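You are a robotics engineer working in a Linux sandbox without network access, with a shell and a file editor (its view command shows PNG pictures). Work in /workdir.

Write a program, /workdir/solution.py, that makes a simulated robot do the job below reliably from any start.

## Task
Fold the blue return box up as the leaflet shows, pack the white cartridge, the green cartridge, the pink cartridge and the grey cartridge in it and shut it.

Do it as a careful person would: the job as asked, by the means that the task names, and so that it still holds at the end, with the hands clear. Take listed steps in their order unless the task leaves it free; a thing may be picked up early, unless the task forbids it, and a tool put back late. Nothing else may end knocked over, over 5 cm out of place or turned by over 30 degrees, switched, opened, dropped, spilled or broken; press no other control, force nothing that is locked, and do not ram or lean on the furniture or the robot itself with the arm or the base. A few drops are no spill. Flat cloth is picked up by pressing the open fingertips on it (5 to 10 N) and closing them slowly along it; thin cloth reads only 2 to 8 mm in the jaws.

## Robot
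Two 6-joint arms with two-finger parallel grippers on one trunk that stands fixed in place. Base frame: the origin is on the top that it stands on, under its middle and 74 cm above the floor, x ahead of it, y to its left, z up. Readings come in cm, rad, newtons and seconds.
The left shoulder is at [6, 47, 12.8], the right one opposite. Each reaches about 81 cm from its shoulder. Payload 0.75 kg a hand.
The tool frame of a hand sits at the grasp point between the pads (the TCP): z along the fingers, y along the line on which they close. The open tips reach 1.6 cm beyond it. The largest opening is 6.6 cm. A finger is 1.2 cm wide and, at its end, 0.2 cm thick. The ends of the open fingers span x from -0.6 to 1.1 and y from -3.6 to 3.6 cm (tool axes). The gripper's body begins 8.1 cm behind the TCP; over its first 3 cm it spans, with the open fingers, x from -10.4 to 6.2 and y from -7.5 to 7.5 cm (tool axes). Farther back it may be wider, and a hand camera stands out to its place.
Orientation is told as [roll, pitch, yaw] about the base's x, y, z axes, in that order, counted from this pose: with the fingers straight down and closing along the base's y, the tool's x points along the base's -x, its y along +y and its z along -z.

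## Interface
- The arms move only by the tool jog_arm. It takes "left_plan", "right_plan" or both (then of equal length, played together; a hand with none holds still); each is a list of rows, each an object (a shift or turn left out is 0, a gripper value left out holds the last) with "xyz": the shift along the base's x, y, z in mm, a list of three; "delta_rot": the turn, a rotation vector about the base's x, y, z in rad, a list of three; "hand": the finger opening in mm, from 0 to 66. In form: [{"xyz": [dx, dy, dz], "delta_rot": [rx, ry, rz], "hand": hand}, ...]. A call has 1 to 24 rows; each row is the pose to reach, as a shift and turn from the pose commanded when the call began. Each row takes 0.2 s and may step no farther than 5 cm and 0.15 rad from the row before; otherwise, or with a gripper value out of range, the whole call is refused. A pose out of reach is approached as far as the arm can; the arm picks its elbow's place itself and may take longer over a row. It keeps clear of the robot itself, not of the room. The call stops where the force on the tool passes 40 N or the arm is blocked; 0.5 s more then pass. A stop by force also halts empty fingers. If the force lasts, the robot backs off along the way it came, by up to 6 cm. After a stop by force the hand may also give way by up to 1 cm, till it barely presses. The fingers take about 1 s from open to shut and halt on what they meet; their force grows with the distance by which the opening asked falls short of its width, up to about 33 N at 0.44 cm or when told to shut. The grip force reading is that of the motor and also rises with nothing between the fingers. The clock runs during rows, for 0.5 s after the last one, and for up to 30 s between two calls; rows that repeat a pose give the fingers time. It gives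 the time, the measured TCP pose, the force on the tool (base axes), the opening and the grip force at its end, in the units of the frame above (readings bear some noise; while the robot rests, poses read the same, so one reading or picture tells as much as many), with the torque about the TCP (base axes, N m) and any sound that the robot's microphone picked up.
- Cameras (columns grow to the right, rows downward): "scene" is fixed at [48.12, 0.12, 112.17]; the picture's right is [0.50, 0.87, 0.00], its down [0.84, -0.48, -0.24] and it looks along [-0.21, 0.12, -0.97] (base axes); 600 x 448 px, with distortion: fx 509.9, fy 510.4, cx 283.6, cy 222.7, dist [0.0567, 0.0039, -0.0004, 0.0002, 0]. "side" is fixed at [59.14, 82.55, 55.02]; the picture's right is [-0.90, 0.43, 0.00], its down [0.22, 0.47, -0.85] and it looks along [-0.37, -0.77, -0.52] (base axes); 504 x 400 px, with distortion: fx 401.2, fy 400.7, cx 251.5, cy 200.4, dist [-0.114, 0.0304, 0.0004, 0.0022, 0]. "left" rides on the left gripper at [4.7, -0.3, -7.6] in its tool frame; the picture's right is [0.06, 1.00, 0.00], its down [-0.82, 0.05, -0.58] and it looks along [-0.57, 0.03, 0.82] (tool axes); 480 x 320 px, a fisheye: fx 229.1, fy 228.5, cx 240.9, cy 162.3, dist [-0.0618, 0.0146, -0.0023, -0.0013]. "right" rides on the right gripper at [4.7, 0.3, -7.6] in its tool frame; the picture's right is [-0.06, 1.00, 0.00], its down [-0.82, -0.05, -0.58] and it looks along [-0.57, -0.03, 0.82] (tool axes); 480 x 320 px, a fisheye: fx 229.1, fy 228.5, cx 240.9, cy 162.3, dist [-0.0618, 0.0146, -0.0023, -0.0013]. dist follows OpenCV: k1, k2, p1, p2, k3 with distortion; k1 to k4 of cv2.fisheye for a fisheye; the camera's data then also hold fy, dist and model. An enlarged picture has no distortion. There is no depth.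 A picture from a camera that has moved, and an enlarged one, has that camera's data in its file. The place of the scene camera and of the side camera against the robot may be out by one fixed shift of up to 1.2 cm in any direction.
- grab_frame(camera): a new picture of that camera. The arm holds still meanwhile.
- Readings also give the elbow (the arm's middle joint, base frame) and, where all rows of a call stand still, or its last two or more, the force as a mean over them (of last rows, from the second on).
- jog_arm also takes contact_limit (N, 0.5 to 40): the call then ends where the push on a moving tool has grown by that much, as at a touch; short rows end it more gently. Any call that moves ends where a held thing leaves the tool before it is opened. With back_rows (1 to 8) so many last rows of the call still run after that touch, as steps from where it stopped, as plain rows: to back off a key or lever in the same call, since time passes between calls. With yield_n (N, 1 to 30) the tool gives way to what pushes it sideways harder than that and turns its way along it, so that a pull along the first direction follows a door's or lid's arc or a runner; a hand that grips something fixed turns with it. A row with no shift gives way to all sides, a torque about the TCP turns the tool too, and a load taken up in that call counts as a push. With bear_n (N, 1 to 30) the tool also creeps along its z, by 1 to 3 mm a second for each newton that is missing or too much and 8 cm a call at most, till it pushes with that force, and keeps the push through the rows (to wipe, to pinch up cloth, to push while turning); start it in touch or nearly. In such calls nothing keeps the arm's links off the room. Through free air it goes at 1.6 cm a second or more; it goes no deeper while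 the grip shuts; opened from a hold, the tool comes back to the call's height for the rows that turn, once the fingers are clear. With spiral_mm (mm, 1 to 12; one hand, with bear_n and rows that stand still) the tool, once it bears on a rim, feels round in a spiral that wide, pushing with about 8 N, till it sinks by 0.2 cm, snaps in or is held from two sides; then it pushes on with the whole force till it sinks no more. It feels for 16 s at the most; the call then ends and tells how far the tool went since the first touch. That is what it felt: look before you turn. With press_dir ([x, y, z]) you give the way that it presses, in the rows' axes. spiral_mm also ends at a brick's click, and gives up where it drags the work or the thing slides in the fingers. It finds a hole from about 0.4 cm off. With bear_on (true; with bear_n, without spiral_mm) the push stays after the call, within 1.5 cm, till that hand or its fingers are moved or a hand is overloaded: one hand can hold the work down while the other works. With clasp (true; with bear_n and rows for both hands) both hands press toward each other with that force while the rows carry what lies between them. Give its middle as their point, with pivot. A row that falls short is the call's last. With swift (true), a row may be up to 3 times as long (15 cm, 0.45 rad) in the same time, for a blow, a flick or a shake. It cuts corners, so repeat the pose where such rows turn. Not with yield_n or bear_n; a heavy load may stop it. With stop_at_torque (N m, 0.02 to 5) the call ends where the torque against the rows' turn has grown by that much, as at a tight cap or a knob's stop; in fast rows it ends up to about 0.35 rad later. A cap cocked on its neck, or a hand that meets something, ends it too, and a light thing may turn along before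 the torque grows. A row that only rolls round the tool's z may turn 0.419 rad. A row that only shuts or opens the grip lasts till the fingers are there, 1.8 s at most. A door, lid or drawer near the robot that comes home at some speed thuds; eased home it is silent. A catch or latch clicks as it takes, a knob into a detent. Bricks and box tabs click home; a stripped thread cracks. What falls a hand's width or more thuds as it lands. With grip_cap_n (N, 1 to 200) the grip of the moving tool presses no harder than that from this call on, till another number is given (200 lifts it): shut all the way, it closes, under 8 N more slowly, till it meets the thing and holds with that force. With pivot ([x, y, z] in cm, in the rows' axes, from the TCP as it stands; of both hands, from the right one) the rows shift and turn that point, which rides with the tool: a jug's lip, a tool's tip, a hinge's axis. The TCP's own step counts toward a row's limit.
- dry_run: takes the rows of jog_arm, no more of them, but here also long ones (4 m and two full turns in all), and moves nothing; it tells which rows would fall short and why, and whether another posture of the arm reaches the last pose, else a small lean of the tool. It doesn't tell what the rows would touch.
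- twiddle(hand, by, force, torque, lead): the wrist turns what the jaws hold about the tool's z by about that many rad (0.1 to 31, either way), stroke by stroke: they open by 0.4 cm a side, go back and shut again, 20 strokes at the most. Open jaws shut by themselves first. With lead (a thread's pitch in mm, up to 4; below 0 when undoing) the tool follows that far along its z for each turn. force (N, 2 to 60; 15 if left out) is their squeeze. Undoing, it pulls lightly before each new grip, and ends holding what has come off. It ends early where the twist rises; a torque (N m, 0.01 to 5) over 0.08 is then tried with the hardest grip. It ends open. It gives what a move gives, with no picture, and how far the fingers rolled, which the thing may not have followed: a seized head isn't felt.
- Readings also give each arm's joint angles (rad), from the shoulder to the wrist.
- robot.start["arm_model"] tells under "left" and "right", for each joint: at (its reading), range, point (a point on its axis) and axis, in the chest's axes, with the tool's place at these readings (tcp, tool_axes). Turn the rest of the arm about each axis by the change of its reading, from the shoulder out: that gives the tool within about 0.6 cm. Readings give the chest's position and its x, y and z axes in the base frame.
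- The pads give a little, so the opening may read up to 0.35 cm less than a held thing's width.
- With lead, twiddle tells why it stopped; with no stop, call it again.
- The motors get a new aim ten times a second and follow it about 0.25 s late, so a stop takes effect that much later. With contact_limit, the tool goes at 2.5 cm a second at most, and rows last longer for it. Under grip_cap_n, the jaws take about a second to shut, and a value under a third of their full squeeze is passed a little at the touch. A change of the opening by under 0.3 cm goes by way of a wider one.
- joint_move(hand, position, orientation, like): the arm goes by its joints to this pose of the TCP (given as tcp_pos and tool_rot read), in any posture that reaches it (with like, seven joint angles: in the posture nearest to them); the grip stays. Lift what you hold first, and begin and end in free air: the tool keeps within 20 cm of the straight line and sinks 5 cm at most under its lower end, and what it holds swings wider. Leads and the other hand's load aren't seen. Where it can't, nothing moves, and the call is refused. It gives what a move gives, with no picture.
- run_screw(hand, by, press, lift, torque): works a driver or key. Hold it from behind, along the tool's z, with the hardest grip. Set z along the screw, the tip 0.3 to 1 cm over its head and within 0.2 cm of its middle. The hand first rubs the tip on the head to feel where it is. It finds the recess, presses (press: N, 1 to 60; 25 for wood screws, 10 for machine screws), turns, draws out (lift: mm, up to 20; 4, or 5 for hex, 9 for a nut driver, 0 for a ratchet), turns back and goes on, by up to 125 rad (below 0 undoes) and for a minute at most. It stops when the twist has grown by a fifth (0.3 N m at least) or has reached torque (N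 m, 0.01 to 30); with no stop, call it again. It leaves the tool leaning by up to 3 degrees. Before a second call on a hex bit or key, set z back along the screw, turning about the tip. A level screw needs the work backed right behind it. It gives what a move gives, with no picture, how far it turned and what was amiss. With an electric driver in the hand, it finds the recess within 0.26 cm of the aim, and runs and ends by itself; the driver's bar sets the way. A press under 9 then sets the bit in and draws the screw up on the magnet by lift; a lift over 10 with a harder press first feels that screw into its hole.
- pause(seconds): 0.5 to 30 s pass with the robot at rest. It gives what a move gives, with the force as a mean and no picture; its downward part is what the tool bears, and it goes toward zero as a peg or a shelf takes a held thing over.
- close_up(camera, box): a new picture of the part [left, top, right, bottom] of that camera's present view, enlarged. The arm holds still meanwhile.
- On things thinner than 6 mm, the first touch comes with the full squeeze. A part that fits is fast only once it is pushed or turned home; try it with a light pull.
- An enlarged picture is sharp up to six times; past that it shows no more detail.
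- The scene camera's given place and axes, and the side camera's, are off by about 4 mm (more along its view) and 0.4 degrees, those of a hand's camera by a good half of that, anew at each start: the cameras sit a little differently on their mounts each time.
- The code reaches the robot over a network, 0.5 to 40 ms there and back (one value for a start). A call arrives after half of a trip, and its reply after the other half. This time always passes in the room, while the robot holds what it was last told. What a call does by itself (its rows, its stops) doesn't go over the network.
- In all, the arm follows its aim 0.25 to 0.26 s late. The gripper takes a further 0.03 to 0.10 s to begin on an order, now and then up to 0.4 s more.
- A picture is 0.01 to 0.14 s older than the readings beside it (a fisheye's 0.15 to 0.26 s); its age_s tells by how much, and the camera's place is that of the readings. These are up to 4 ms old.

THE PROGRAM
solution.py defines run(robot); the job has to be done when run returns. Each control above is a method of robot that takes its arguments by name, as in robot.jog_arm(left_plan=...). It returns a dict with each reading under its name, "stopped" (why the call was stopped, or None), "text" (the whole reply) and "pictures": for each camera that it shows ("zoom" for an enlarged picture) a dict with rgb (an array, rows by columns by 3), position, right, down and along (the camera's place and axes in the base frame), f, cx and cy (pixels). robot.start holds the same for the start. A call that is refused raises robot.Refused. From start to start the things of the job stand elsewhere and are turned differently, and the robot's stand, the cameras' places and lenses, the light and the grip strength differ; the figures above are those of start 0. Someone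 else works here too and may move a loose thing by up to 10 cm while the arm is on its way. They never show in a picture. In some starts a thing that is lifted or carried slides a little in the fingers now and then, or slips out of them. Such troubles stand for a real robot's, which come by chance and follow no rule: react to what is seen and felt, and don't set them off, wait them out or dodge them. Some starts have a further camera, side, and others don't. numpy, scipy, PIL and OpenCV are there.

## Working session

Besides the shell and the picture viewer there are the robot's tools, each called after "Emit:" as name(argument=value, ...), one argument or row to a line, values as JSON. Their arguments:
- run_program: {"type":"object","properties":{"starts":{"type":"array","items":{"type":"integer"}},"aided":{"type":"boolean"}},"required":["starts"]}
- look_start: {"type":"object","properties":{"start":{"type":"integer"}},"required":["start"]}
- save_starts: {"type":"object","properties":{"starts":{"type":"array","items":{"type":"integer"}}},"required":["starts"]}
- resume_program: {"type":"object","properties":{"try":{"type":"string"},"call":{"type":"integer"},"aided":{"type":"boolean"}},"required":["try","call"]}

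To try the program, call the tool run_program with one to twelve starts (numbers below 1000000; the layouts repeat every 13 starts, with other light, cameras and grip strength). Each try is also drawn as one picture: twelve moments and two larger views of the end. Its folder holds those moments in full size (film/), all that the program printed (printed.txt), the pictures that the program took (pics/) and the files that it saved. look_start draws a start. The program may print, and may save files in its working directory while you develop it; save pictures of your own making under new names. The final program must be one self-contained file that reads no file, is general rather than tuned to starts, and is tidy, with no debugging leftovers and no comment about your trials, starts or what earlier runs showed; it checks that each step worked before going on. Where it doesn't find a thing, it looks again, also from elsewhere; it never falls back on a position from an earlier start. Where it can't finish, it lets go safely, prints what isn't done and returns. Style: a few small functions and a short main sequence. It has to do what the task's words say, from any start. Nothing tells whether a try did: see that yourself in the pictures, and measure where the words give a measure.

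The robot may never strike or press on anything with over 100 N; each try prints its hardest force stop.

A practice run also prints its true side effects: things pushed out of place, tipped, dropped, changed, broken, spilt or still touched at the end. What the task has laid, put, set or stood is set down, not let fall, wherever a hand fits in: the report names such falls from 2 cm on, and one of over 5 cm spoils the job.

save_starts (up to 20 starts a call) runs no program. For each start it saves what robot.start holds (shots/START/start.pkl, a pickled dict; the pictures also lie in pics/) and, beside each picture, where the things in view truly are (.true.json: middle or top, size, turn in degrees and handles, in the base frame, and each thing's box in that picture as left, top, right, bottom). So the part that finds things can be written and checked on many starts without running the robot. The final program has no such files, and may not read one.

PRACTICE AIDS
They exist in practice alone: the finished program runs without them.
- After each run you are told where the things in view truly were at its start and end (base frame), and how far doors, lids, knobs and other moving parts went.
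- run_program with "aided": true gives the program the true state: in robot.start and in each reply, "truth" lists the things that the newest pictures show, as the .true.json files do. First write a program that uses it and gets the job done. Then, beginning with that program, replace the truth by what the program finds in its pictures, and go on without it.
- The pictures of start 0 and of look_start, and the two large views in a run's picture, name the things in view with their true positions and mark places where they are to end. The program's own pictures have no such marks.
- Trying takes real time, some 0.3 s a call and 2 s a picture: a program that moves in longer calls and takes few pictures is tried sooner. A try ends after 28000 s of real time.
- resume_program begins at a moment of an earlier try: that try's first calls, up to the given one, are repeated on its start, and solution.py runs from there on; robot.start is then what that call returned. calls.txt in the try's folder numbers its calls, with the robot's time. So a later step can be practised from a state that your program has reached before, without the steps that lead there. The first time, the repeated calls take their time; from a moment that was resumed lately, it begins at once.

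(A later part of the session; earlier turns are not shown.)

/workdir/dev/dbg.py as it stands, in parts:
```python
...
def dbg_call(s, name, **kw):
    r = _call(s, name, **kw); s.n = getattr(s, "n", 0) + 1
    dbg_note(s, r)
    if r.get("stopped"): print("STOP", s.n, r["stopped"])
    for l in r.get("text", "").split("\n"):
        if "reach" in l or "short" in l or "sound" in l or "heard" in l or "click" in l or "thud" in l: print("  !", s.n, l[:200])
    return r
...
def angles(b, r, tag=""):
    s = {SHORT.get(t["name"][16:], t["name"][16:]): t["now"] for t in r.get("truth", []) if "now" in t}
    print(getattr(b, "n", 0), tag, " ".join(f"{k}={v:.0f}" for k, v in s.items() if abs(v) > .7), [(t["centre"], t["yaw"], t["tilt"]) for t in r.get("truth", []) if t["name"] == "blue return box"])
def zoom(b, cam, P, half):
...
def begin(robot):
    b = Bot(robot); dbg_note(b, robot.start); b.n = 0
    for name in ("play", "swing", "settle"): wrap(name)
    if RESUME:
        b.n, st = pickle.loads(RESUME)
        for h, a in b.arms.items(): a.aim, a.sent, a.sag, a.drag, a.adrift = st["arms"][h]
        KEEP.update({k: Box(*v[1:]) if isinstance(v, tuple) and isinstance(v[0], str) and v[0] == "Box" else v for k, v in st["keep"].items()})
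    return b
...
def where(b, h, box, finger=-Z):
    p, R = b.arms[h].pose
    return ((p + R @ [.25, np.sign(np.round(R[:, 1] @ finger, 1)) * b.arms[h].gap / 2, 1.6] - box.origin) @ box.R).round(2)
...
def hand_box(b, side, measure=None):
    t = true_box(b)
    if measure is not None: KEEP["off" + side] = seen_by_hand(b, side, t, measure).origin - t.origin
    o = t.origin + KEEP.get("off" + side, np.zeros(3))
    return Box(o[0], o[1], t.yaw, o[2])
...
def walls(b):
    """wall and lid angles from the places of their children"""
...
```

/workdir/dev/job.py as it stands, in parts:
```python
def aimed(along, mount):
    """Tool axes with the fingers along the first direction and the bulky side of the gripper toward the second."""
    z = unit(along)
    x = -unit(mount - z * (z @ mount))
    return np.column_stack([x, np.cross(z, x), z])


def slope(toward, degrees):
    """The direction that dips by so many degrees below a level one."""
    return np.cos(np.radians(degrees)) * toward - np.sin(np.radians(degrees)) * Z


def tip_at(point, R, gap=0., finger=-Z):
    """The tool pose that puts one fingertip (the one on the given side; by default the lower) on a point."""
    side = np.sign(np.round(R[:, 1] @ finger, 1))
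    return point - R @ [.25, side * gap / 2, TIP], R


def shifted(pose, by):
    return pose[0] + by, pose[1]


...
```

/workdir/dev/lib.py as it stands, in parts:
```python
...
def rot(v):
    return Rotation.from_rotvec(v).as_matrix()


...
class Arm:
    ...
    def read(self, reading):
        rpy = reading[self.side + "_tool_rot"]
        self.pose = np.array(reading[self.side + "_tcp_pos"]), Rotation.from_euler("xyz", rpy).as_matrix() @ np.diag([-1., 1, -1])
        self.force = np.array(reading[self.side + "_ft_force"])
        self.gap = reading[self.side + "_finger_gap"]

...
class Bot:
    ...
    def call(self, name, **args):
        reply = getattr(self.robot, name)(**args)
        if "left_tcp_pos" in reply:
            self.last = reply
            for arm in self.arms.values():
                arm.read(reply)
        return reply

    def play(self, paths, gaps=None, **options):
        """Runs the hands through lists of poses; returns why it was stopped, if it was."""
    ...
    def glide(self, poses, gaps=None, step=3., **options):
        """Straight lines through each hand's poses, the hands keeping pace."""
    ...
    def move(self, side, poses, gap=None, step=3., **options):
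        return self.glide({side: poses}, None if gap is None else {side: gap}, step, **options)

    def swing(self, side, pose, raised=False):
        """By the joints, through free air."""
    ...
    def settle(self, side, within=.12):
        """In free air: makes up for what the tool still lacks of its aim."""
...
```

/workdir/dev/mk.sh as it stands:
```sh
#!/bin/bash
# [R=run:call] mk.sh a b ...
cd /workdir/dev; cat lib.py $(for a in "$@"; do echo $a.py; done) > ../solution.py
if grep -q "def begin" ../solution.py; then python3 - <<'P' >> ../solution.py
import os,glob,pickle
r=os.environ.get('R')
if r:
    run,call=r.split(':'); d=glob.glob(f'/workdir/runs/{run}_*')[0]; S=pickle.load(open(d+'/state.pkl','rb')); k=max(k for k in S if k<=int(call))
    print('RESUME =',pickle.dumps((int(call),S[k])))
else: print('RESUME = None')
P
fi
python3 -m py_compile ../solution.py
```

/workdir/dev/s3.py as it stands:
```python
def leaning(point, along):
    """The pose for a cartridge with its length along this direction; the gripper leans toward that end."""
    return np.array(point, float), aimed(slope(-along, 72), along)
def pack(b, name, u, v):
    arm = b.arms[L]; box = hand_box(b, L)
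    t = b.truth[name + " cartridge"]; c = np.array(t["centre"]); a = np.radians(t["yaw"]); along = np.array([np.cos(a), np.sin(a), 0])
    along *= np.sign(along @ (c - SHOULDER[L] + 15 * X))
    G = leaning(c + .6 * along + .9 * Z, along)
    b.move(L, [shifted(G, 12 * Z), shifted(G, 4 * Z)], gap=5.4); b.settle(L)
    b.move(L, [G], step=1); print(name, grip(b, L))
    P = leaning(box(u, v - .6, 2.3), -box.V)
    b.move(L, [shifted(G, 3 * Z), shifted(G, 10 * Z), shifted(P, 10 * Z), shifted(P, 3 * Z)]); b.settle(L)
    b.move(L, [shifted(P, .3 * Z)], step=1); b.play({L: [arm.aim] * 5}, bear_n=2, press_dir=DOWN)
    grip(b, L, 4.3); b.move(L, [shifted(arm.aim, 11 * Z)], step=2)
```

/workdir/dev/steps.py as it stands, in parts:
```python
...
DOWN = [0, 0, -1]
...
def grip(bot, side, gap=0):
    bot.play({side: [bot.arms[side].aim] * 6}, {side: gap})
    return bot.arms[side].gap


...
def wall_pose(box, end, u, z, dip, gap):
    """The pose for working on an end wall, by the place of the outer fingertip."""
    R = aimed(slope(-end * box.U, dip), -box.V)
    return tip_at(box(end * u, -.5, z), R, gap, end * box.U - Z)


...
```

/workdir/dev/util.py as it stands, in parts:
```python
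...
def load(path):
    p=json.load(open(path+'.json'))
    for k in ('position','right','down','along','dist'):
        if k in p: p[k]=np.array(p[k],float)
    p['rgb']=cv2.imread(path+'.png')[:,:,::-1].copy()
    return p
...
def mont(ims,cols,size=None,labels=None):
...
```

View /workdir/view/a.png

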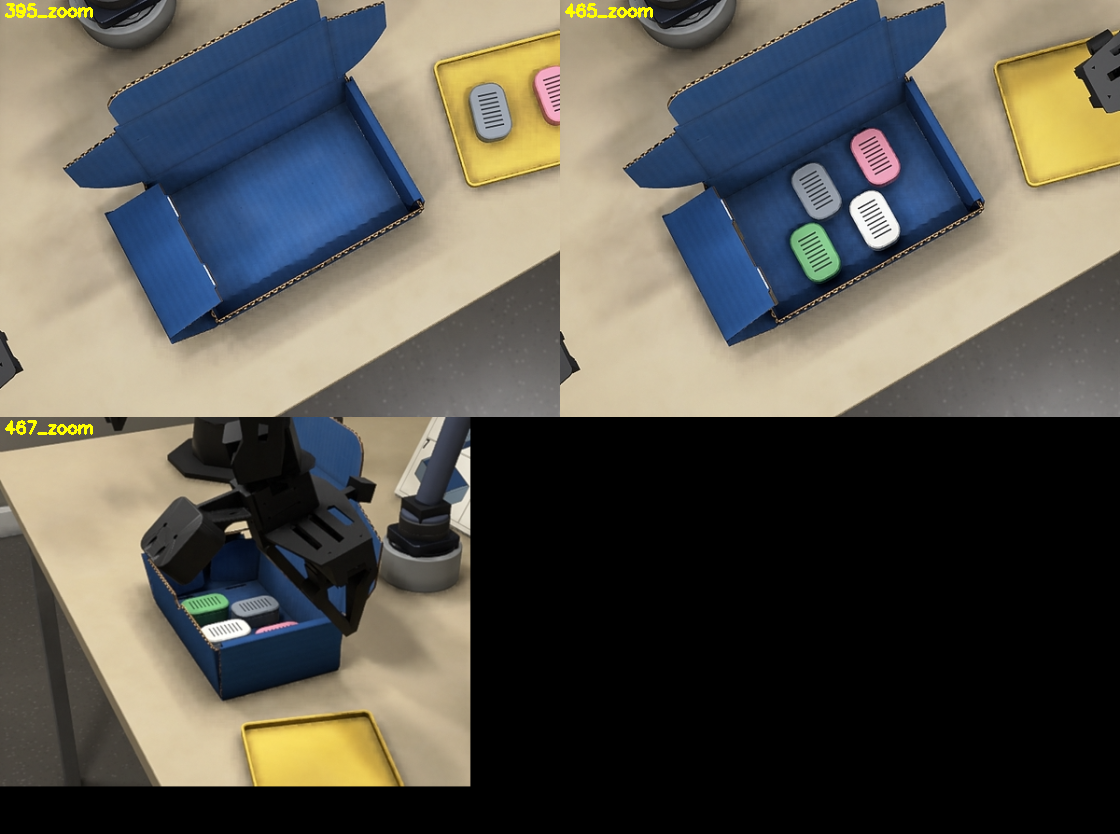

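```bash
cd /workdir; python3 - <<'E'
s=open('dev/dbg.py').read()
s=s.replace('''        if "reach" in l or "short" in l or "sound" in l or "heard" in l or "click" in l or "thud" in l: print''','''        if name in ("jog_arm", "joint_move", "pause") and l.strip() and not re.match(r"t:|left_|right_|chest|(left|right) joints allow|stopped", l): print''')
open('dev/dbg.py','w').write(s)
E
cat > dev/e41.py <<'E'
def run(robot):
    b = bot = begin(robot); arm = b.arms[Rt]
    box = hand_box(b, Rt); U, V = box.U, box.V
    def look(tag):
        r = b.call("grab_frame", camera="scene")
        angles(b, r, f"{tag} A{where(b, Rt, box, box.U)} F{arm.force} g{arm.gap}")
    grip(b, Rt); look("shut")
    for g in (1.0, 1.3, 1.8, 2.5):
        b.play({Rt: [arm.aim] * 4}, {Rt: g}); look(f"g{g}")
    zoom(b, Rt, box(-10.4, 0, 1), 6)
    grip(b, Rt); look("shut")
    b.play({Rt: [arm.aim] * 6}, bear_n=10, press_dir=DOWN); look("bear")
    for g in (1.0, 1.3, 1.8, 2.5):
        b.play({Rt: [arm.aim] * 4}, {Rt: g}); look(f"g{g}")
    zoom(b, Rt, box(-10.4, 0, 1), 6)
E
R=051:333 dev/mk.sh model job steps dbg e41
```

```text
(no output)
```

Emit:
resume_program(
  try="runs/051_start0",
  call=333,
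  aided=true,
)

```text
start 0: the program ran to its end; ended at 389 s after 27 calls; force stops 0; side effects: filter box right side is still touched; filter box right inner is still touched; filter box left inner is still touched; picture: runs/053_start0/film.png
truly, at the start (base frame, cm): blue return box middle [26.3, -10.1, 0.2], turned 69.0 degrees; white cartridge middle [33.4, 44.7, 1.5], turned 168.0 degrees; blue return box inside top [26.0, -9.9, 0.3], turned 69.0 degrees; green cartridge middle [31.7, 38.2, 1.5], turned 162.0 degrees; pink cartridge middle [30.0, 31.8, 1.5], turned 168.0 degrees; grey cartridge middle [28.3, 25.3, 1.5], turned 162.0 degrees; blue return box left front ear middle [30.5, -26.1, 0.2], turned to -0.0 degrees (shut 90.0, open 0.0); small filter tray middle [30.8, 35.0, 0.6], turned 165.0 degrees; blue return box left inner wall middle [18.9, -29.6, 0.2], turned to 0.0 degrees (shut 90.0, open 0.0); blue return box left wall top middle [20.1, -26.4, 0.2], turned to 0.0 degrees (shut 90.0, open 0.0); blue return box left outer wall middle [21.3, -23.2, 0.2], turned to 0.0 degrees (shut 90.0, open 0.0); blue return box front wall middle [35.5, -13.6, 0.2], turned to 0.0 degrees (shut 90.0, open 0.0); blue return box left back ear middle [12.5, -19.2, 0.2], turned to 0.0 degrees (shut 90.0, open 0.0); blue return box right inner wall middle [33.8, 9.5, 0.2], turned to 0.0 degrees (shut 90.0, open 0.0)
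truly, at the end (base frame, cm): blue return box middle [28.6, 2.9, 0.2], turned 92.0 degrees; white cartridge middle [33.4, 44.7, 1.5], turned 168.0 degrees; blue return box inside top [28.2, 2.9, 0.3], turned 92.0 degrees; green cartridge middle [31.7, 38.3, 1.5], turned 162.0 degrees; pink cartridge middle [30.0, 31.8, 1.5], turned 168.0 degrees; grey cartridge middle [28.3, 25.3, 1.5], turned 162.0 degrees; blue return box right outer wall middle [28.3, 13.8, 3.3], turned to 89.8 degrees (shut 90.0, open 0.0); blue return box right inner wall middle [28.3, 13.1, 3.5], turned to 103.8 degrees (shut 90.0, open 0.0); blue return box left front ear middle [32.9, -7.5, 3.5], turned to 89.5 degrees (shut 90.0, open 0.0); blue return box left outer wall middle [28.9, -7.9, 3.3], turned to 89.1 degrees (shut 90.0, open 0.0); blue return box left inner wall middle [28.9, -6.7, 3.7], turned to 98.6 degrees (shut 90.0, open 0.0); blue return box right front ear middle [32.3, 13.5, 3.5], turned to 89.6 degrees (shut 90.0, open 0.0); blue return box right wall top middle [28.3, 13.4, 6.5], turned to 76.5 degrees (shut 90.0, open 0.0); blue return box left wall top middle [28.9, -7.7, 6.6], turned to 68.9 degrees (shut 90.0, open 0.0); blue return box left back ear middle [24.9, -7.7, 3.5], turned to 89.5 degrees (shut 90.0, open 0.0); blue return box front wall middle [35.6, 3.1, 3.3], turned to 84.1 degrees (shut 90.0, open 0.0)
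truly, parts that move: blue return box left front ear turns from 90 (shut) to 0 (open) degrees: -0 at the start, -0 to 172 on the way, 89.5 at the end; blue return box left inner wall turns from 90 (shut) to 0 (open) degrees: 0 at the start, 0 to 111.6 on the way, 98.6 at the end; blue return box left wall top turns from 90 (shut) to 0 (open) degrees: 0 at the start, -0.1 to 85.1 on the way, 68.9 at the end; blue return box left outer wall turns from 90 (shut) to 0 (open) degrees: 0 at the start, -0.1 to 91.8 on the way, 89.1 at the end; blue return box front wall turns from 90 (shut) to 0 (open) degrees: 0 at the start, 0 to 89.1 on the way, 84.1 at the end; blue return box left back ear turns from 90 (shut) to 0 (open) degrees: 0 at the start, 0 to 126.8 on the way, 89.5 at the end; blue return box right inner wall turns from 90 (shut) to 0 (open) degrees: 0 at the start, 0 to 109.4 on the way, 103.8 at the end; blue return box right outer wall turns from 90 (shut) to 0 (open) degrees: 89.9 at the start, 89.7 to 90.4 on the way, 89.8 at the end
334  o+=90 i+=105 fe-=90 i-=101 o-=89 fe+=90 t+=75 be-=90 F=84 right lid wing=1 [([28.5, 2.9, 0.2], 91.0, 0)]
336 shut A[-10.44  -0.47   1.94] F[ 6.8 11.3 -2.5] g0.81 i+=104 o+=90 fe-=90 i-=112 o-=90 fe+=90 t+=76 be-=90 F=84 B=84 [([28.5, 2.9, 0.3], 91.0, 1)]
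338 g1.0 A[-10.47  -0.46   1.98] F[ 6.4  8.2 -0.6] g0.87 i+=104 o+=90 fe-=90 i-=111 o-=90 fe+=90 t+=76 be-=90 F=84 B=84 [([28.5, 2.9, 0.3], 91.0, 1)]
340 g1.3 A[-10.12  -0.46   1.98] F[ 3.7  6.6 -3.7] g1.31 i+=104 o+=90 fe-=90 i-=106 o-=90 fe+=90 t+=76 be-=90 F=84 B=84 [([28.5, 2.9, 0.3], 91.0, 1)]
342 g1.8 A[-9.84 -0.43  2.03] F[ 6.9 13.4 -3.1] g1.84 i+=104 o+=90 fe-=90 i-=103 o-=89 fe+=90 t+=76 be-=90 F=84 B=84 [([28.5, 2.8, 0.3], 91.0, 1)]
344 g2.5 A[-9.49 -0.39  2.08] F[ 3.7  8.8 -4.1] g2.53 i+=104 o+=90 fe-=89 i-=97 o-=89 fe+=90 t+=76 be-=89 F=84 B=84 [([28.5, 2.8, 0.3], 91.0, 1)]
348 shut A[-10.56  -0.47   2.15] F[1.2 0.3 0.4] g0.8 i+=104 o+=90 fe-=90 i-=111 o-=90 fe+=90 t+=77 t-=69 be-=90 F=84 [([28.5, 2.8, 0.4], 91.0, 1)]
350 bear A[-10.52  -0.68   1.72] F[ 0.8 -3.3 19.5] g0.8 o+=90 i+=104 fe-=90 i-=111 o-=90 fe+=90 t+=76 t-=69 be-=90 F=84 [([28.6, 2.9, 0.2], 92.0, 0)]
352 g1.0 A[-10.27  -0.88   1.33] F[ 0.6 -2.2  7.6] g1.03 o+=90 i+=104 fe-=90 i-=110 o-=90 fe+=90 t+=76 t-=69 be-=90 F=84 [([28.7, 3.0, 0.2], 92.0, 0)]
354 g1.3 A[-10.05  -0.82   1.29] F[-2.5 -6.2  2.5] g1.31 o+=90 i+=104 fe-=90 i-=106 o-=90 fe+=90 t+=76 t-=69 be-=90 F=84 [([28.6, 3.0, 0.2], 92.0, 0)]
356 g1.8 A[-9.71 -0.71  1.28] F[-1.4 -2.7  3.1] g1.8 o+=90 i+=104 fe-=90 i-=102 o-=89 fe+=90 t+=76 t-=69 be-=90 F=84 [([28.6, 2.9, 0.2], 92.0, 0)]
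358 g2.5 A[-9.34 -0.68  1.27] F[-2.2 -2.6  2.7] g2.52 o+=90 i+=104 fe-=90 o-=89 i-=99 fe+=90 t+=76 t-=69 be-=90 F=84 [([28.6, 2.9, 0.2], 92.0, 0)]
```

```bash
cd /workdir; dev/m.py runs/050_start0 2 500 '*zoom*' 2>&1 | tail -1; cat dev/m.py; ls runs/050_start0/pics | tail -12; ls runs/053_start0/pics | tail -22 | tr '\n' ' '; grep -il click runs/*/printed.txt runs/*/calls.txt; ls runs/053_start0; python3 - <<'E'
import json,glob
T=json.load(open(glob.glob('/workdir/shots/0/pics/*scene*.true.json')[0])); T=T if isinstance(T,list) else T['things']
for t in T:
    if 'blue' in t['name']: print({k:v for k,v in t.items() if k!='box'})
E
```

```text
IndexError: list index out of range
#!/usr/bin/env python3
# m.py [run-prefix|last] cols size pattern...   -> view/a.png
import sys,glob,os,cv2
sys.path.insert(0,'/workdir/dev')
from util import mont
r=sys.argv[1]
d=sorted(glob.glob('/workdir/runs/*'),key=lambda s:int(os.path.basename(s).split('_')[0]))[-1] if r=='last' else glob.glob(f'/workdir/runs/{r}_*')[0]
cols,size=int(sys.argv[2]),int(sys.argv[3])
fs=[]
for p in sys.argv[4:]:
    fs+=sorted(glob.glob(f'{d}/{p}.png' if '/' in p else f'{d}/pics/{p}.png'))
cv2.imwrite(os.environ.get('O','/workdir/view/a.png'),mont([cv2.imread(f) for f in fs],cols,size or None,[os.path.basename(f)[:-4] for f in fs]))
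print(d,len(fs))
292_side.json
292_side.png
294_side.json
294_side.png
295_left.json
295_left.png
296_zoom.json
296_zoom.png
297_side.json
297_side.png
298_zoom.json
298_zoom.png
394_scene.json 394_scene.png 395_right.json 395_right.png 396_zoom.json 396_zoom.png 398_scene.json 398_scene.png 400_scene.json 400_scene.png 402_scene.json 402_scene.png 404_scene.json 404_scene.png 406_scene.json 406_scene.png 408_scene.json 408_scene.png 409_right.json 409_right.png 410_zoom.json 410_zoom.png calls.txt
film
film.png
pics
printed.txt
solution.py
state.pkl
{'name': 'blue return box', 'centre': [26.3, -10.1, 0.2], 'size': [21.6, 13.3, 0.3], 'yaw': 69.0, 'tilt': 0, 'foot_top_z': [0.0, 0.3]}
{'name': 'blue return box inside', 'top': [26.0, -9.9, 0.3], 'size': [17.2, 10.6], 'yaw': 69.0}
{'name': 'blue return box left front ear', 'centre': [30.5, -26.1, 0.2], 'handles': [[29.3, -28.3, 0.2]], 'moves': 'turns', 'axis': [-0.93, 0.36, 0.0], 'pivot': [31.8, -23.4, 0.2], 'now': -0.0, 'shut_open': [90.0, 0.0]}
{'name': 'blue return box left inner wall', 'centre': [18.9, -29.6, 0.2], 'handles': [[18.0, -31.8, 0.2]], 'moves': 'turns', 'axis': [-0.93, 0.36, 0.0], 'pivot': [20.0, -26.7, 0.2], 'now': 0.0, 'shut_open': [90.0, 0.0]}
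{'name': 'blue return box left wall top', 'centre': [20.1, -26.4, 0.2], 'moves': 'turns', 'axis': [-0.93, 0.36, 0.0], 'pivot': [20.2, -26.1, 0.2], 'now': 0.0, 'shut_open': [90.0, 0.0]}
{'name': 'blue return box left outer wall', 'centre': [21.3, -23.2, 0.2], 'moves': 'turns', 'axis': [-0.93, 0.36, 0.0], 'pivot': [22.5, -20.2, 0.2], 'now': 0.0, 'shut_open': [90.0, 0.0]}
{'name': 'blue return box front wall', 'centre': [35.5, -13.6, 0.2], 'moves': 'turns', 'axis': [-0.36, -0.93, 0.0], 'pivot': [32.5, -12.5, 0.2], 'now': 0.0, 'shut_open': [90.0, 0.0]}
{'name': 'blue return box left back ear', 'centre': [12.5, -19.2, 0.2], 'handles': [[12.0, -21.7, 0.2]], 'moves': 'turns', 'axis': [-0.93, 0.36, 0.0], 'pivot': [13.4, -16.4, 0.2], 'now': 0.0, 'shut_open': [90.0, 0.0]}
{'name': 'blue return box right inner wall', 'centre': [33.8, 9.5, 0.2], 'handles': [[34.6, 11.6, 0.2]], 'moves': 'turns', 'axis': [0.93, -0.36, 0.0], 'pivot': [32.7, 6.6, 0.2], 'now': 0.0, 'shut_open': [90.0, 0.0]}
```

```bash
cd /workdir; python3 - <<'E'
import cv2,glob,sys
sys.path.insert(0,'dev')
from util import mont
fs=sorted(glob.glob('runs/050_start0/pics/*zoom.png'))[:2]+sorted(glob.glob('runs/053_start0/pics/*zoom.png'))
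cv2.imwrite('view/a.png',mont([cv2.imread(f) for f in fs],2,560,[f[5:8]+f[-12:-4] for f in fs]))
E
cat > dev/e42.py <<'E'
def run(robot):
    b = bot = begin(robot); arm = b.arms[L]
    box = hand_box(b, L); U, V = box.U, box.V
    W = lambda *a: wall_pose(box, 1, *a)
    def look(tag):
        r = b.call("grab_frame", camera="side")
        angles(b, r, f"{tag} A{where(b, L, box, -box.U)} F{arm.force} g{arm.gap} {b.last['left_finger_force']} " + str([t["now"] for t in r["truth"] if "right wall top" in t["name"] or "right inner" in t["name"]]))
    for g in (1.3, 1.0, .7, .4, 0):
        b.play({L: [arm.aim] * 5}, {L: g}); look(f"g{g}")
    b.play({L: [arm.aim] * 6}, bear_n=10, press_dir=DOWN); look("bear")
    for g in (1.0, 1.8):
        b.play({L: [arm.aim] * 4}, {L: g}); look(f"g{g}")
E
R=048:237 dev/mk.sh model job steps dbg e42
```

```text
(no output)
```

View /workdir/view/a.png

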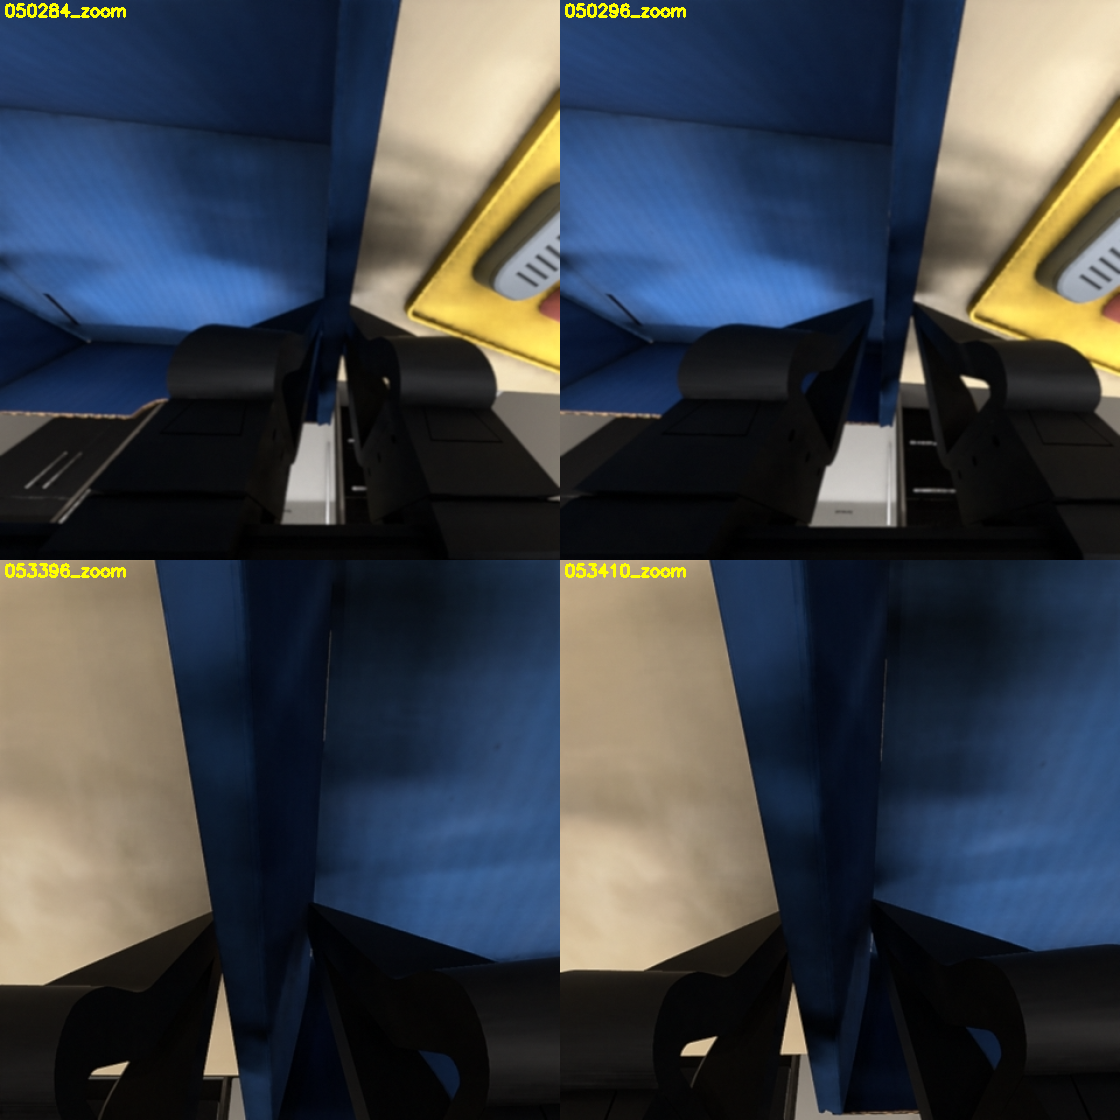

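Emit:
resume_program(
  try="runs/048_start0",
  call=237,
  aided=true,
)

```text
start 0: the program ran to its end; ended at 293 s after 18 calls; force stops 0; side effects: filter box left front ear is still touched; filter box left back ear is still touched; picture: runs/054_start0/film.png
truly, at the start (base frame, cm): blue return box middle [26.3, -10.1, 0.2], turned 69.0 degrees; white cartridge middle [33.4, 44.7, 1.5], turned 168.0 degrees; blue return box inside top [26.0, -9.9, 0.3], turned 69.0 degrees; green cartridge middle [31.7, 38.2, 1.5], turned 162.0 degrees; pink cartridge middle [30.0, 31.8, 1.5], turned 168.0 degrees; grey cartridge middle [28.3, 25.3, 1.5], turned 162.0 degrees; blue return box left front ear middle [30.5, -26.1, 0.2], turned to -0.0 degrees (shut 90.0, open 0.0); small filter tray middle [30.8, 35.0, 0.6], turned 165.0 degrees; blue return box left inner wall middle [18.9, -29.6, 0.2], turned to 0.0 degrees (shut 90.0, open 0.0); blue return box left wall top middle [20.1, -26.4, 0.2], turned to 0.0 degrees (shut 90.0, open 0.0); blue return box left outer wall middle [21.3, -23.2, 0.2], turned to 0.0 degrees (shut 90.0, open 0.0); blue return box front wall middle [35.5, -13.6, 0.2], turned to 0.0 degrees (shut 90.0, open 0.0); blue return box left back ear middle [12.5, -19.2, 0.2], turned to 0.0 degrees (shut 90.0, open 0.0); blue return box right inner wall middle [33.8, 9.5, 0.2], turned to 0.0 degrees (shut 90.0, open 0.0)
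truly, at the end (base frame, cm): blue return box middle [32.5, 3.7, 0.2], turned 91.0 degrees; white cartridge middle [33.4, 44.7, 1.5], turned 168.0 degrees; blue return box inside top [32.1, 3.7, 0.3], turned 91.0 degrees; green cartridge middle [31.7, 38.3, 1.5], turned 162.0 degrees; pink cartridge middle [30.0, 31.8, 1.5], turned 168.0 degrees; grey cartridge middle [28.3, 25.3, 1.5], turned 162.0 degrees; blue return box right inner wall middle [32.3, 13.8, 3.5], turned to 98.3 degrees (shut 90.0, open 0.0); blue return box right outer wall middle [32.3, 14.6, 3.3], turned to 89.6 degrees (shut 90.0, open 0.0); blue return box right front ear middle [36.1, 14.3, 3.2], turned to 89.7 degrees (shut 90.0, open 0.0); blue return box right wall top middle [32.3, 14.2, 6.5], turned to 80.9 degrees (shut 90.0, open 0.0); blue return box right back ear middle [28.7, 14.2, 3.1], turned to 89.6 degrees (shut 90.0, open 0.0); blue return box left back ear middle [29.0, -7.3, 3.1], turned to 81.3 degrees (shut 90.0, open 0.0); blue return box left front ear middle [36.8, -8.3, 3.2], turned to 58.7 degrees (shut 90.0, open 0.0); blue return box left outer wall middle [32.6, -10.3, 0.2], turned to 0.6 degrees (shut 90.0, open 0.0); blue return box left lid wing middle [26.1, -8.4, 13.1], turned to -1.3 degrees (shut 90.0, open 0.0); blue return box left wall top middle [32.7, -13.8, 0.2], turned to -0.1 degrees (shut 90.0, open 0.0)
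truly, parts that move: blue return box left front ear turns from 90 (shut) to 0 (open) degrees: -0 at the start, -0 to 59.2 on the way, 58.7 at the end; blue return box left inner wall turns from 90 (shut) to 0 (open) degrees: 0 at the start, 0 to 0.1 on the way, 0.1 at the end; blue return box left wall top turns from 90 (shut) to 0 (open) degrees: 0 at the start, -0.1 to 0 on the way, -0.1 at the end; blue return box left outer wall turns from 90 (shut) to 0 (open) degrees: 0 at the start, 0 to 0.8 on the way, 0.6 at the end; blue return box front wall turns from 90 (shut) to 0 (open) degrees: 0 at the start, 0 to 88.9 on the way, 88.9 at the end; blue return box left back ear turns from 90 (shut) to 0 (open) degrees: 0 at the start, 0 to 84.5 on the way, 81.3 at the end; blue return box right inner wall turns from 90 (shut) to 0 (open) degrees: 0 at the start, 0 to 100.9 on the way, 98.3 at the end; blue return box right back ear turns from 90 (shut) to 0 (open) degrees: 172 at the start, 89.6 to 172 on the way, 89.6 at the end
238  i+=98 o+=90 fe+=90 t+=73 be+=90 be-=79 fe-=56 left lid wing=-1 [([32.2, 4.0, 0.2], 92.0, 0)]
240 g1.3 A[ 9.57 -0.66  2.22] F[ 0.5 -1.3  3.4] g1.48 17.2 [99.6, 72.5] i+=100 o+=90 fe+=90 t+=72 be+=90 be-=79 fe-=56 left lid wing=-1 [([32.2, 4.0, 0.2], 92.0, 0)]
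STOP 241 stopped in row 3 (left hand): the held thing left the tool; the commanded pose is now the measured one
243 g1.0 A[ 9.92 -0.9   2.18] F[0.1 2.9 1.8] g1.04 2.0 [99.2, 80.0] i+=99 o+=90 fe+=90 t+=80 be+=90 be-=80 fe-=58 left lid wing=-1 [([32.3, 3.8, 0.2], 91.0, 0)]
  ! 244 heard: click, click
245 g0.7 A[ 9.98 -0.96  2.19] F[-6.  10.5  1.1] g0.86 20.5 [99.6, 80.7] i+=100 o+=90 fe+=90 t+=81 be+=90 be-=81 fe-=58 left lid wing=-1 [([32.4, 3.8, 0.2], 91.0, 0)]
247 g0.4 A[ 9.98 -0.96  2.21] F[-5.3  8.5  0.2] g0.86 20.8 [99.6, 80.7] i+=100 o+=90 fe+=90 t+=81 be+=90 be-=81 fe-=58 left lid wing=-1 [([32.4, 3.8, 0.2], 91.0, 0)]
249 g0 A[ 9.99 -0.96  2.22] F[-4.3  8.9  0.9] g0.86 20.1 [99.6, 80.7] i+=100 o+=90 fe+=90 t+=81 be+=90 be-=81 fe-=58 left lid wing=-1 [([32.4, 3.8, 0.2], 91.0, 0)]
251 bear A[ 9.89 -1.03  2.17] F[-3.2  6.9 12.5] g0.86 20.9 [99.6, 80.7] i+=100 o+=90 fe+=90 t+=81 be+=90 be-=81 fe-=58 left lid wing=-1 [([32.4, 3.7, 0.2], 91.0, 0)]
253 g1.0 A[ 9.7  -1.11  1.95] F[1.9 0.7 7.7] g1.09 2.6 [98.4, 80.9] i+=98 o+=90 fe+=90 t+=81 be+=90 be-=81 fe-=59 left lid wing=-1 [([32.5, 3.7, 0.2], 91.0, 0)]
255 g1.8 A[ 9.36 -1.1   1.95] F[-1.4  1.4 -0.4] g1.84 0.1 [98.3, 80.9] i+=98 o+=90 fe+=90 t+=81 be+=90 be-=81 fe-=59 left lid wing=-1 [([32.5, 3.7, 0.2], 91.0, 0)]
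```

```bash
cd /workdir
cat > dev/e42.py <<'E'
def run(robot):
    b = bot = begin(robot); side = Rt; arm = b.arms[side]
    box = hand_box(b, side); U, V = box.U, box.V
    def look(tag):
        r = b.call("grab_frame", camera=side)
        angles(b, r, f"{tag} A{where(b, side, box, box.U)} F{arm.force} g{arm.gap} {b.last['right_finger_force']} " + str([t["now"] for t in r["truth"] if "left wall top" in t["name"] or "left inner" in t["name"]]))
    for g in (1.3, 1.0, .7, 0):
        b.play({side: [arm.aim] * 5}, {side: g}); look(f"g{g}")
    for g in (1.8,):
        b.play({side: [arm.aim] * 4}, {side: g}); look(f"g{g}")
E
R=051:333 dev/mk.sh model job steps dbg e42
```

```text
(no output)
```

Emit:
resume_program(
  try="runs/051_start0",
  call=333,
  aided=true,
)

```text
start 0: the program ran to its end; ended at 385 s after 12 calls; force stops 0; side effects: filter box right side is still touched; filter box right inner is still touched; picture: runs/055_start0/film.png
truly, at the start (base frame, cm): blue return box middle [26.3, -10.1, 0.2], turned 69.0 degrees; white cartridge middle [33.4, 44.7, 1.5], turned 168.0 degrees; blue return box inside top [26.0, -9.9, 0.3], turned 69.0 degrees; green cartridge middle [31.7, 38.2, 1.5], turned 162.0 degrees; pink cartridge middle [30.0, 31.8, 1.5], turned 168.0 degrees; grey cartridge middle [28.3, 25.3, 1.5], turned 162.0 degrees; blue return box left front ear middle [30.5, -26.1, 0.2], turned to -0.0 degrees (shut 90.0, open 0.0); small filter tray middle [30.8, 35.0, 0.6], turned 165.0 degrees; blue return box left inner wall middle [18.9, -29.6, 0.2], turned to 0.0 degrees (shut 90.0, open 0.0); blue return box left wall top middle [20.1, -26.4, 0.2], turned to 0.0 degrees (shut 90.0, open 0.0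); blue return box left outer wall middle [21.3, -23.2, 0.2], turned to 0.0 degrees (shut 90.0, open 0.0); blue return box front wall middle [35.5, -13.6, 0.2], turned to 0.0 degrees (shut 90.0, open 0.0); blue return box left back ear middle [12.5, -19.2, 0.2], turned to 0.0 degrees (shut 90.0, open 0.0); blue return box right inner wall middle [33.8, 9.5, 0.2], turned to 0.0 degrees (shut 90.0, open 0.0)
truly, at the end (base frame, cm): blue return box middle [28.6, 2.9, 0.2], turned 92.0 degrees; white cartridge middle [33.4, 44.7, 1.5], turned 168.0 degrees; blue return box inside top [28.2, 2.9, 0.4], turned 92.0 degrees; green cartridge middle [31.7, 38.3, 1.5], turned 162.0 degrees; pink cartridge middle [30.0, 31.8, 1.5], turned 168.0 degrees; grey cartridge middle [28.3, 25.3, 1.5], turned 162.0 degrees; blue return box right inner wall middle [28.3, 13.1, 3.5], turned to 104.1 degrees (shut 90.0, open 0.0); blue return box right outer wall middle [28.3, 13.8, 3.3], turned to 89.8 degrees (shut 90.0, open 0.0); blue return box left front ear middle [32.9, -7.5, 3.7], turned to 89.6 degrees (shut 90.0, open 0.0); blue return box left inner wall middle [28.9, -7.2, 3.8], turned to 107.9 degrees (shut 90.0, open 0.0); blue return box left outer wall middle [28.9, -7.9, 3.5], turned to 89.8 degrees (shut 90.0, open 0.0); blue return box right front ear middle [32.3, 13.5, 3.5], turned to 89.6 degrees (shut 90.0, open 0.0); blue return box right wall top middle [28.3, 13.5, 6.5], turned to 76.1 degrees (shut 90.0, open 0.0); blue return box left wall top middle [28.9, -7.6, 6.8], turned to 71.1 degrees (shut 90.0, open 0.0); blue return box front wall middle [35.6, 3.1, 3.4], turned to 84.1 degrees (shut 90.0, open 0.0); blue return box back wall middle [21.6, 2.7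, 3.4], turned to 84.1 degrees (shut 90.0, open 0.0)
truly, parts that move: blue return box left front ear turns from 90 (shut) to 0 (open) degrees: -0 at the start, -0 to 89.9 on the way, 89.6 at the end; blue return box left inner wall turns from 90 (shut) to 0 (open) degrees: 0 at the start, 0 to 109 on the way, 107.9 at the end; blue return box left wall top turns from 90 (shut) to 0 (open) degrees: 0 at the start, 0 to 71.4 on the way, 71.1 at the end; blue return box left outer wall turns from 90 (shut) to 0 (open) degrees: 0 at the start, 0 to 90.3 on the way, 89.8 at the end; blue return box front wall turns from 90 (shut) to 0 (open) degrees: 0 at the start, 0 to 84.2 on the way, 84.1 at the end; blue return box left back ear turns from 90 (shut) to 0 (open) degrees: 0 at the start, 0 to 0 on the way, 0 at the end; blue return box right inner wall turns from 90 (shut) to 0 (open) degrees: 0 at the start, 0 to 105.1 on the way, 104.1 at the end; blue return box right outer wall turns from 90 (shut) to 0 (open) degrees: 89.8 at the start, 89.8 to 89.9 on the way, 89.8 at the end
334  o+=90 i+=105 fe-=90 i-=101 o-=89 fe+=90 t+=75 t-=71 F=84 right lid wing=1 [([28.5, 2.9, 0.2], 91.0, 0)]
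STOP 335 stopped in row 4 (right hand): the held thing left the tool; the commanded pose is now the measured one
337 g1.3 A[-10.08  -0.45   1.96] F[-3.4 -4.2  1.6] g1.32 1.3 [105.5, 69.9] i+=104 o+=90 fe-=90 i-=106 o-=90 fe+=90 t+=76 t-=70 F=84 B=84 [([28.5, 2.9, 0.3], 91.0, 1)]
339 g1.0 A[-10.32  -0.61   1.94] F[-2.8 -4.4  1.3] g1.04 2.1 [108.8, 70.2] i+=104 o+=90 fe-=90 i-=109 o-=90 fe+=90 t+=76 t-=70 F=84 B=84 [([28.6, 2.9, 0.3], 91.0, 1)]
341 g0.7 A[-10.44  -0.64   1.94] F[-2.4 -5.   0.3] g0.87 14.5 [109.0, 71.1] i+=104 o+=90 fe-=90 i-=109 o-=90 fe+=90 t+=76 t-=71 F=84 B=84 [([28.6, 2.9, 0.3], 92.0, 1)]
343 g0 A[-10.44  -0.69   1.97] F[-2.9 -4.9  1.4] g0.87 14.4 [108.9, 71.1] i+=104 o+=90 fe-=90 i-=109 o-=90 fe+=90 t+=76 t-=71 F=84 B=84 [([28.6, 2.9, 0.3], 92.0, 1)]
345 g1.8 A[-9.97 -0.7   1.97] F[-2.3 -4.  -0.8] g1.77 0.0 [107.9, 71.1] i+=104 o+=90 fe-=90 i-=108 o-=90 fe+=90 t+=76 t-=71 F=84 B=84 [([28.6, 2.9, 0.2], 92.0, 1)]
```

```bash
cd /workdir; cat > dev/e42.py <<'E'
def run(robot):
    b = bot = begin(robot); side = Rt; arm = b.arms[side]
    box = hand_box(b, side); U, V = box.U, box.V
    def look(tag):
        r = b.call("grab_frame", camera=side)
        angles(b, r, f"{tag} A{where(b, side, box, box.U)} F{arm.force} g{arm.gap} {b.last['right_finger_force']} " + str([t["now"] for t in r["truth"] if "left wall top" in t["name"] or "left inner" in t["name"]]))
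    b.play({side: [arm.aim] * 5}, {side: .92}); look("g.92")
    for k in range(4):
        b.move(side, [shifted(arm.aim, -.4 * Z)], step=.1); look("down")
    b.play({side: [arm.aim] * 5}, {side: 0}); look("shut")
    grip(b, side, 2.5); look("open")
    b.move(side, [shifted(arm.aim, 9 * Z)]); look("up")
    R = aimed(-Z, -U); T = lambda z: tip_at(box(-10.4, -1, z), R, finger=Z)
    b.move(side, [T(9)], gap=3); b.settle(side)
    b.move(side, [T(7.6)]); look("over")
    b.play({side: [arm.aim] * 8}, bear_n=6, press_dir=DOWN); look("6N")
    b.play({side: [arm.aim] * 8}, bear_n=14, press_dir=DOWN); look("14N")
    b.move(side, [shifted(arm.aim, 6 * Z)]); walls(b)
E
R=055:339 dev/mk.sh model job steps dbg e42
```

```text
(no output)
```

Emit:
resume_program(
  try="runs/055_start0",
  call=339,
  aided=true,
)

```text
start 0: the program ran to its end; ended at 400 s after 29 calls; force stops 0; side effects: filter box right side is still touched; filter box right inner is still touched; picture: runs/056_start0/film.png
truly, at the start (base frame, cm): blue return box middle [26.3, -10.1, 0.2], turned 69.0 degrees; white cartridge middle [33.4, 44.7, 1.5], turned 168.0 degrees; blue return box inside top [26.0, -9.9, 0.3], turned 69.0 degrees; green cartridge middle [31.7, 38.2, 1.5], turned 162.0 degrees; pink cartridge middle [30.0, 31.8, 1.5], turned 168.0 degrees; grey cartridge middle [28.3, 25.3, 1.5], turned 162.0 degrees; blue return box left front ear middle [30.5, -26.1, 0.2], turned to -0.0 degrees (shut 90.0, open 0.0); small filter tray middle [30.8, 35.0, 0.6], turned 165.0 degrees; blue return box left inner wall middle [18.9, -29.6, 0.2], turned to 0.0 degrees (shut 90.0, open 0.0); blue return box left wall top middle [20.1, -26.4, 0.2], turned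 to 0.0 degrees (shut 90.0, open 0.0); blue return box left outer wall middle [21.3, -23.2, 0.2], turned to 0.0 degrees (shut 90.0, open 0.0); blue return box front wall middle [35.5, -13.6, 0.2], turned to 0.0 degrees (shut 90.0, open 0.0); blue return box left back ear middle [12.5, -19.2, 0.2], turned to 0.0 degrees (shut 90.0, open 0.0); blue return box right inner wall middle [33.8, 9.5, 0.2], turned to 0.0 degrees (shut 90.0, open 0.0)
truly, at the end (base frame, cm): blue return box middle [28.5, 2.8, 0.2], turned 91.0 degrees; white cartridge middle [33.4, 44.7, 1.5], turned 168.0 degrees; blue return box inside top [28.1, 2.8, 0.3], turned 91.0 degrees; green cartridge middle [31.7, 38.3, 1.5], turned 162.0 degrees; pink cartridge middle [30.0, 31.8, 1.5], turned 168.0 degrees; grey cartridge middle [28.3, 25.3, 1.5], turned 162.0 degrees; blue return box right outer wall middle [28.3, 13.7, 3.3], turned to 89.8 degrees (shut 90.0, open 0.0); blue return box right inner wall middle [28.3, 13.0, 3.5], turned to 104.1 degrees (shut 90.0, open 0.0); blue return box right wall top middle [28.3, 13.4, 6.5], turned to 76.2 degrees (shut 90.0, open 0.0); blue return box left wall top middle [28.7, -7.7, 6.5], turned to 80.6 degrees (shut 90.0, open 0.0); blue return box left front ear middle [32.7, -7.6, 3.5], turned to 89.5 degrees (shut 90.0, open 0.0); blue return box left inner wall middle [28.7, -7.3, 3.5], turned to 98.7 degrees (shut 90.0, open 0.0); blue return box left outer wall middle [28.7, -8.0, 3.3], turned to 89.6 degrees (shut 90.0, open 0.0); blue return box left lid wing middle [20.7, -9.4, 13.1], turned to -1.3 degrees (shut 90.0, open 0.0); blue return box left back ear middle [24.8, -7.7, 3.5], turned to 89.5 degrees (shut 90.0, open 0.0); blue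 return box front wall middle [35.5, 3.0, 3.3], turned to 84.2 degrees (shut 90.0, open 0.0)
truly, parts that move: blue return box left front ear turns from 90 (shut) to 0 (open) degrees: -0 at the start, -0 to 90.8 on the way, 89.5 at the end; blue return box left inner wall turns from 90 (shut) to 0 (open) degrees: 0 at the start, 0 to 108.8 on the way, 98.7 at the end; blue return box left wall top turns from 90 (shut) to 0 (open) degrees: 0 at the start, 0 to 80.6 on the way, 80.6 at the end; blue return box left outer wall turns from 90 (shut) to 0 (open) degrees: 0 at the start, 0 to 90.5 on the way, 89.6 at the end; blue return box front wall turns from 90 (shut) to 0 (open) degrees: 0 at the start, 0 to 84.2 on the way, 84.2 at the end; blue return box left back ear turns from 90 (shut) to 0 (open) degrees: 0 at the start, 0 to 90.8 on the way, 89.5 at the end; blue return box right inner wall turns from 90 (shut) to 0 (open) degrees: 0 at the start, 0 to 105.1 on the way, 104.1 at the end; blue return box right outer wall turns from 90 (shut) to 0 (open) degrees: 89.8 at the start, 89.8 to 89.9 on the way, 89.8 at the end
340  i+=104 o+=90 fe-=90 i-=109 o-=90 fe+=90 t+=76 t-=70 F=84 B=84 [([28.6, 2.9, 0.3], 91.0, 1)]
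342 g.92 A[-10.34  -0.58   1.96] F[-3.2 -4.5  1. ] g1.02 1.3 [107.5, 71.5] i+=104 o+=90 fe-=90 i-=108 o-=90 fe+=90 t+=76 t-=72 F=84 B=84 [([28.6, 2.9, 0.3], 91.0, 1)]
344 down A[-9.89 -0.56  1.67] F[1.5 1.  1.8] g2.08 0.0 [106.0, 73.1] o+=90 i+=105 fe-=90 i-=106 o-=90 fe+=90 t+=76 t-=73 F=84 B=84 [([28.6, 2.9, 0.2], 91.0, 0)]
346 down A[-10.19  -0.53   1.55] F[2.8 2.8 3.3] g1.46 1.6 [105.3, 73.8] o+=90 i+=105 fe-=90 i-=105 o-=90 fe+=90 t+=76 t-=74 F=84 B=84 [([28.6, 2.9, 0.2], 91.0, 0)]
348 down A[-10.46  -0.58   1.4 ] F[2.4 0.8 8.7] g0.92 3.1 [106.1, 74.0] o+=90 i+=105 fe-=90 i-=106 o-=90 fe+=90 t+=76 t-=74 F=84 B=84 [([28.6, 2.9, 0.2], 91.0, 0)]
350 down A[-10.42  -0.62   1.14] F[ 1.4  2.1 10.6] g0.97 4.2 [105.3, 74.8] o+=90 i+=105 fe-=90 o-=90 i-=105 fe+=90 t+=76 t-=75 F=84 B=84 [([28.6, 2.9, 0.2], 91.0, 0)]
352 shut A[-10.52  -0.62   1.06] F[ 0.  -1.5  9.7] g0.82 31.0 [105.4, 74.8] o+=90 i+=105 fe-=90 o-=90 i-=105 fe+=90 t+=76 t-=75 F=84 B=84 [([28.6, 2.9, 0.2], 91.0, 0)]
354 open A[-9.76 -0.55  0.68] F[-0.1 -0.5  3.8] g2.53 0.0 [104.4, 74.8] o+=90 i+=104 fe-=90 o-=90 i-=104 fe+=90 t+=76 t-=75 F=84 B=84 [([28.6, 2.9, 0.2], 91.0, 0)]
356 up A[-9.42 -0.64  9.33] F[ 0.2 -1.5 -6.6] g2.53 0.1 [74.8, 104.4] o+=90 i+=104 fe+=90 t+=76 be+=90 t-=75 fe-=90 i-=104 o-=90 be-=90 [([28.6, 2.9, 0.2], 91.0, 0)]
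361 over A[-10.33  -0.93   7.92] F[2.5 2.9 5. ] g3.06 0.1 [74.8, 104.4] o+=90 i+=104 t+=76 t-=75 fe-=90 i-=104 o-=90 be-=90 left lid wing=-1 F=84 [([28.5, 2.9, 0.2], 91.0, 0)]
  ! 362 heard: click, click
363 6N A[-10.24  -0.94   6.37] F[ 5.5  6.8 14.9] g3.07 0.7 [79.8, 99.4] o+=90 i+=104 t-=80 t+=76 fe-=91 i-=99 o-=90 be-=91 left lid wing=-1 F=84 [([28.5, 2.8, 0.2], 91.0, 0)]
365 14N A[-10.23  -0.96   6.36] F[ 4.3  5.7 18.1] g3.07 0.4 [80.5, 98.7] o+=90 i+=104 t-=80 t+=76 fe-=91 i-=99 o-=90 be-=91 left lid wing=-1 F=84 [([28.5, 2.8, 0.2], 91.0, 0)]
368 WALLS o+=90 i+=104 t+=76 t-=81 fe-=90@128 i-=99 o-=90 left lid wing=-1@84 be-=90@130 F=84@84 [28.5, 2.8, 0.2] 91.0 0
```

```bash
cd /workdir
cat >> dev/s3.py <<'E'
def press_home(b, side, end):
    box = hand_box(b, side); arm = b.arms[side]
    R = aimed(-Z, end * box.U); T = lambda z: tip_at(box(end * 10.4, -1, z), R, finger=Z)
    b.move(side, [T(10)], gap=3); b.settle(side); b.move(side, [T(7.6)])
    b.play({side: [arm.aim] * 10}, bear_n=8, press_dir=DOWN)
    b.move(side, [shifted(arm.aim, 6 * Z)]); walls(b)
E
cat > dev/e40.py <<'E'
def run(robot):
    b = bot = begin(robot); arm = b.arms[L]; right = b.arms[Rt]
    b.move(Rt, [shifted(right.aim, 5 * Z - 20 * Y)]); box = walls(b)
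    p, R = arm.aim; Q = rot(Z * (np.pi / 2 - box.yaw))
    b.glide({L: [(np.array([26, 3, .2]) + Q @ (p - box.origin), Q @ R)]}, step=1)
    grip(b, L, 3); b.move(L, [shifted(arm.aim, 10 * Z)]); press_home(b, L, 1)
    b.move(L, [shifted(arm.aim, 5 * Z + 10 * X + 30 * Y)]); box = walls(b)
    for name, u, v in (("grey", -1.7, 3.2), ("pink", 4.7, 3.2), ("green", -4.7, -2.2), ("white", 1.7, -2.2)):
        pack(b, name, u, v)
    box = walls(b)
    R = aimed(slope(-box.U, 25), Z); T = lambda u, v, z: tip_at(box(u, v, z), R)
    b.move(L, [shifted(arm.aim, 5 * Z + 20 * Y)], gap=0); b.swing(L, T(20, 0, 17), True); walls(b)
    b.move(L, [T(20, 12, 17), T(8, 11, 18)])
    for v, z in ((7, 18), (5, 17.5), (3, 17), (1, 16)):
        b.move(L, [T(8, v, z)], step=.5); walls(b)
    b.move(L, [T(8, 11, 18)], step=1); walls(b)
E
R=056:368 dev/mk.sh model job steps dbg s3 e40
```

```text
(no output)
```

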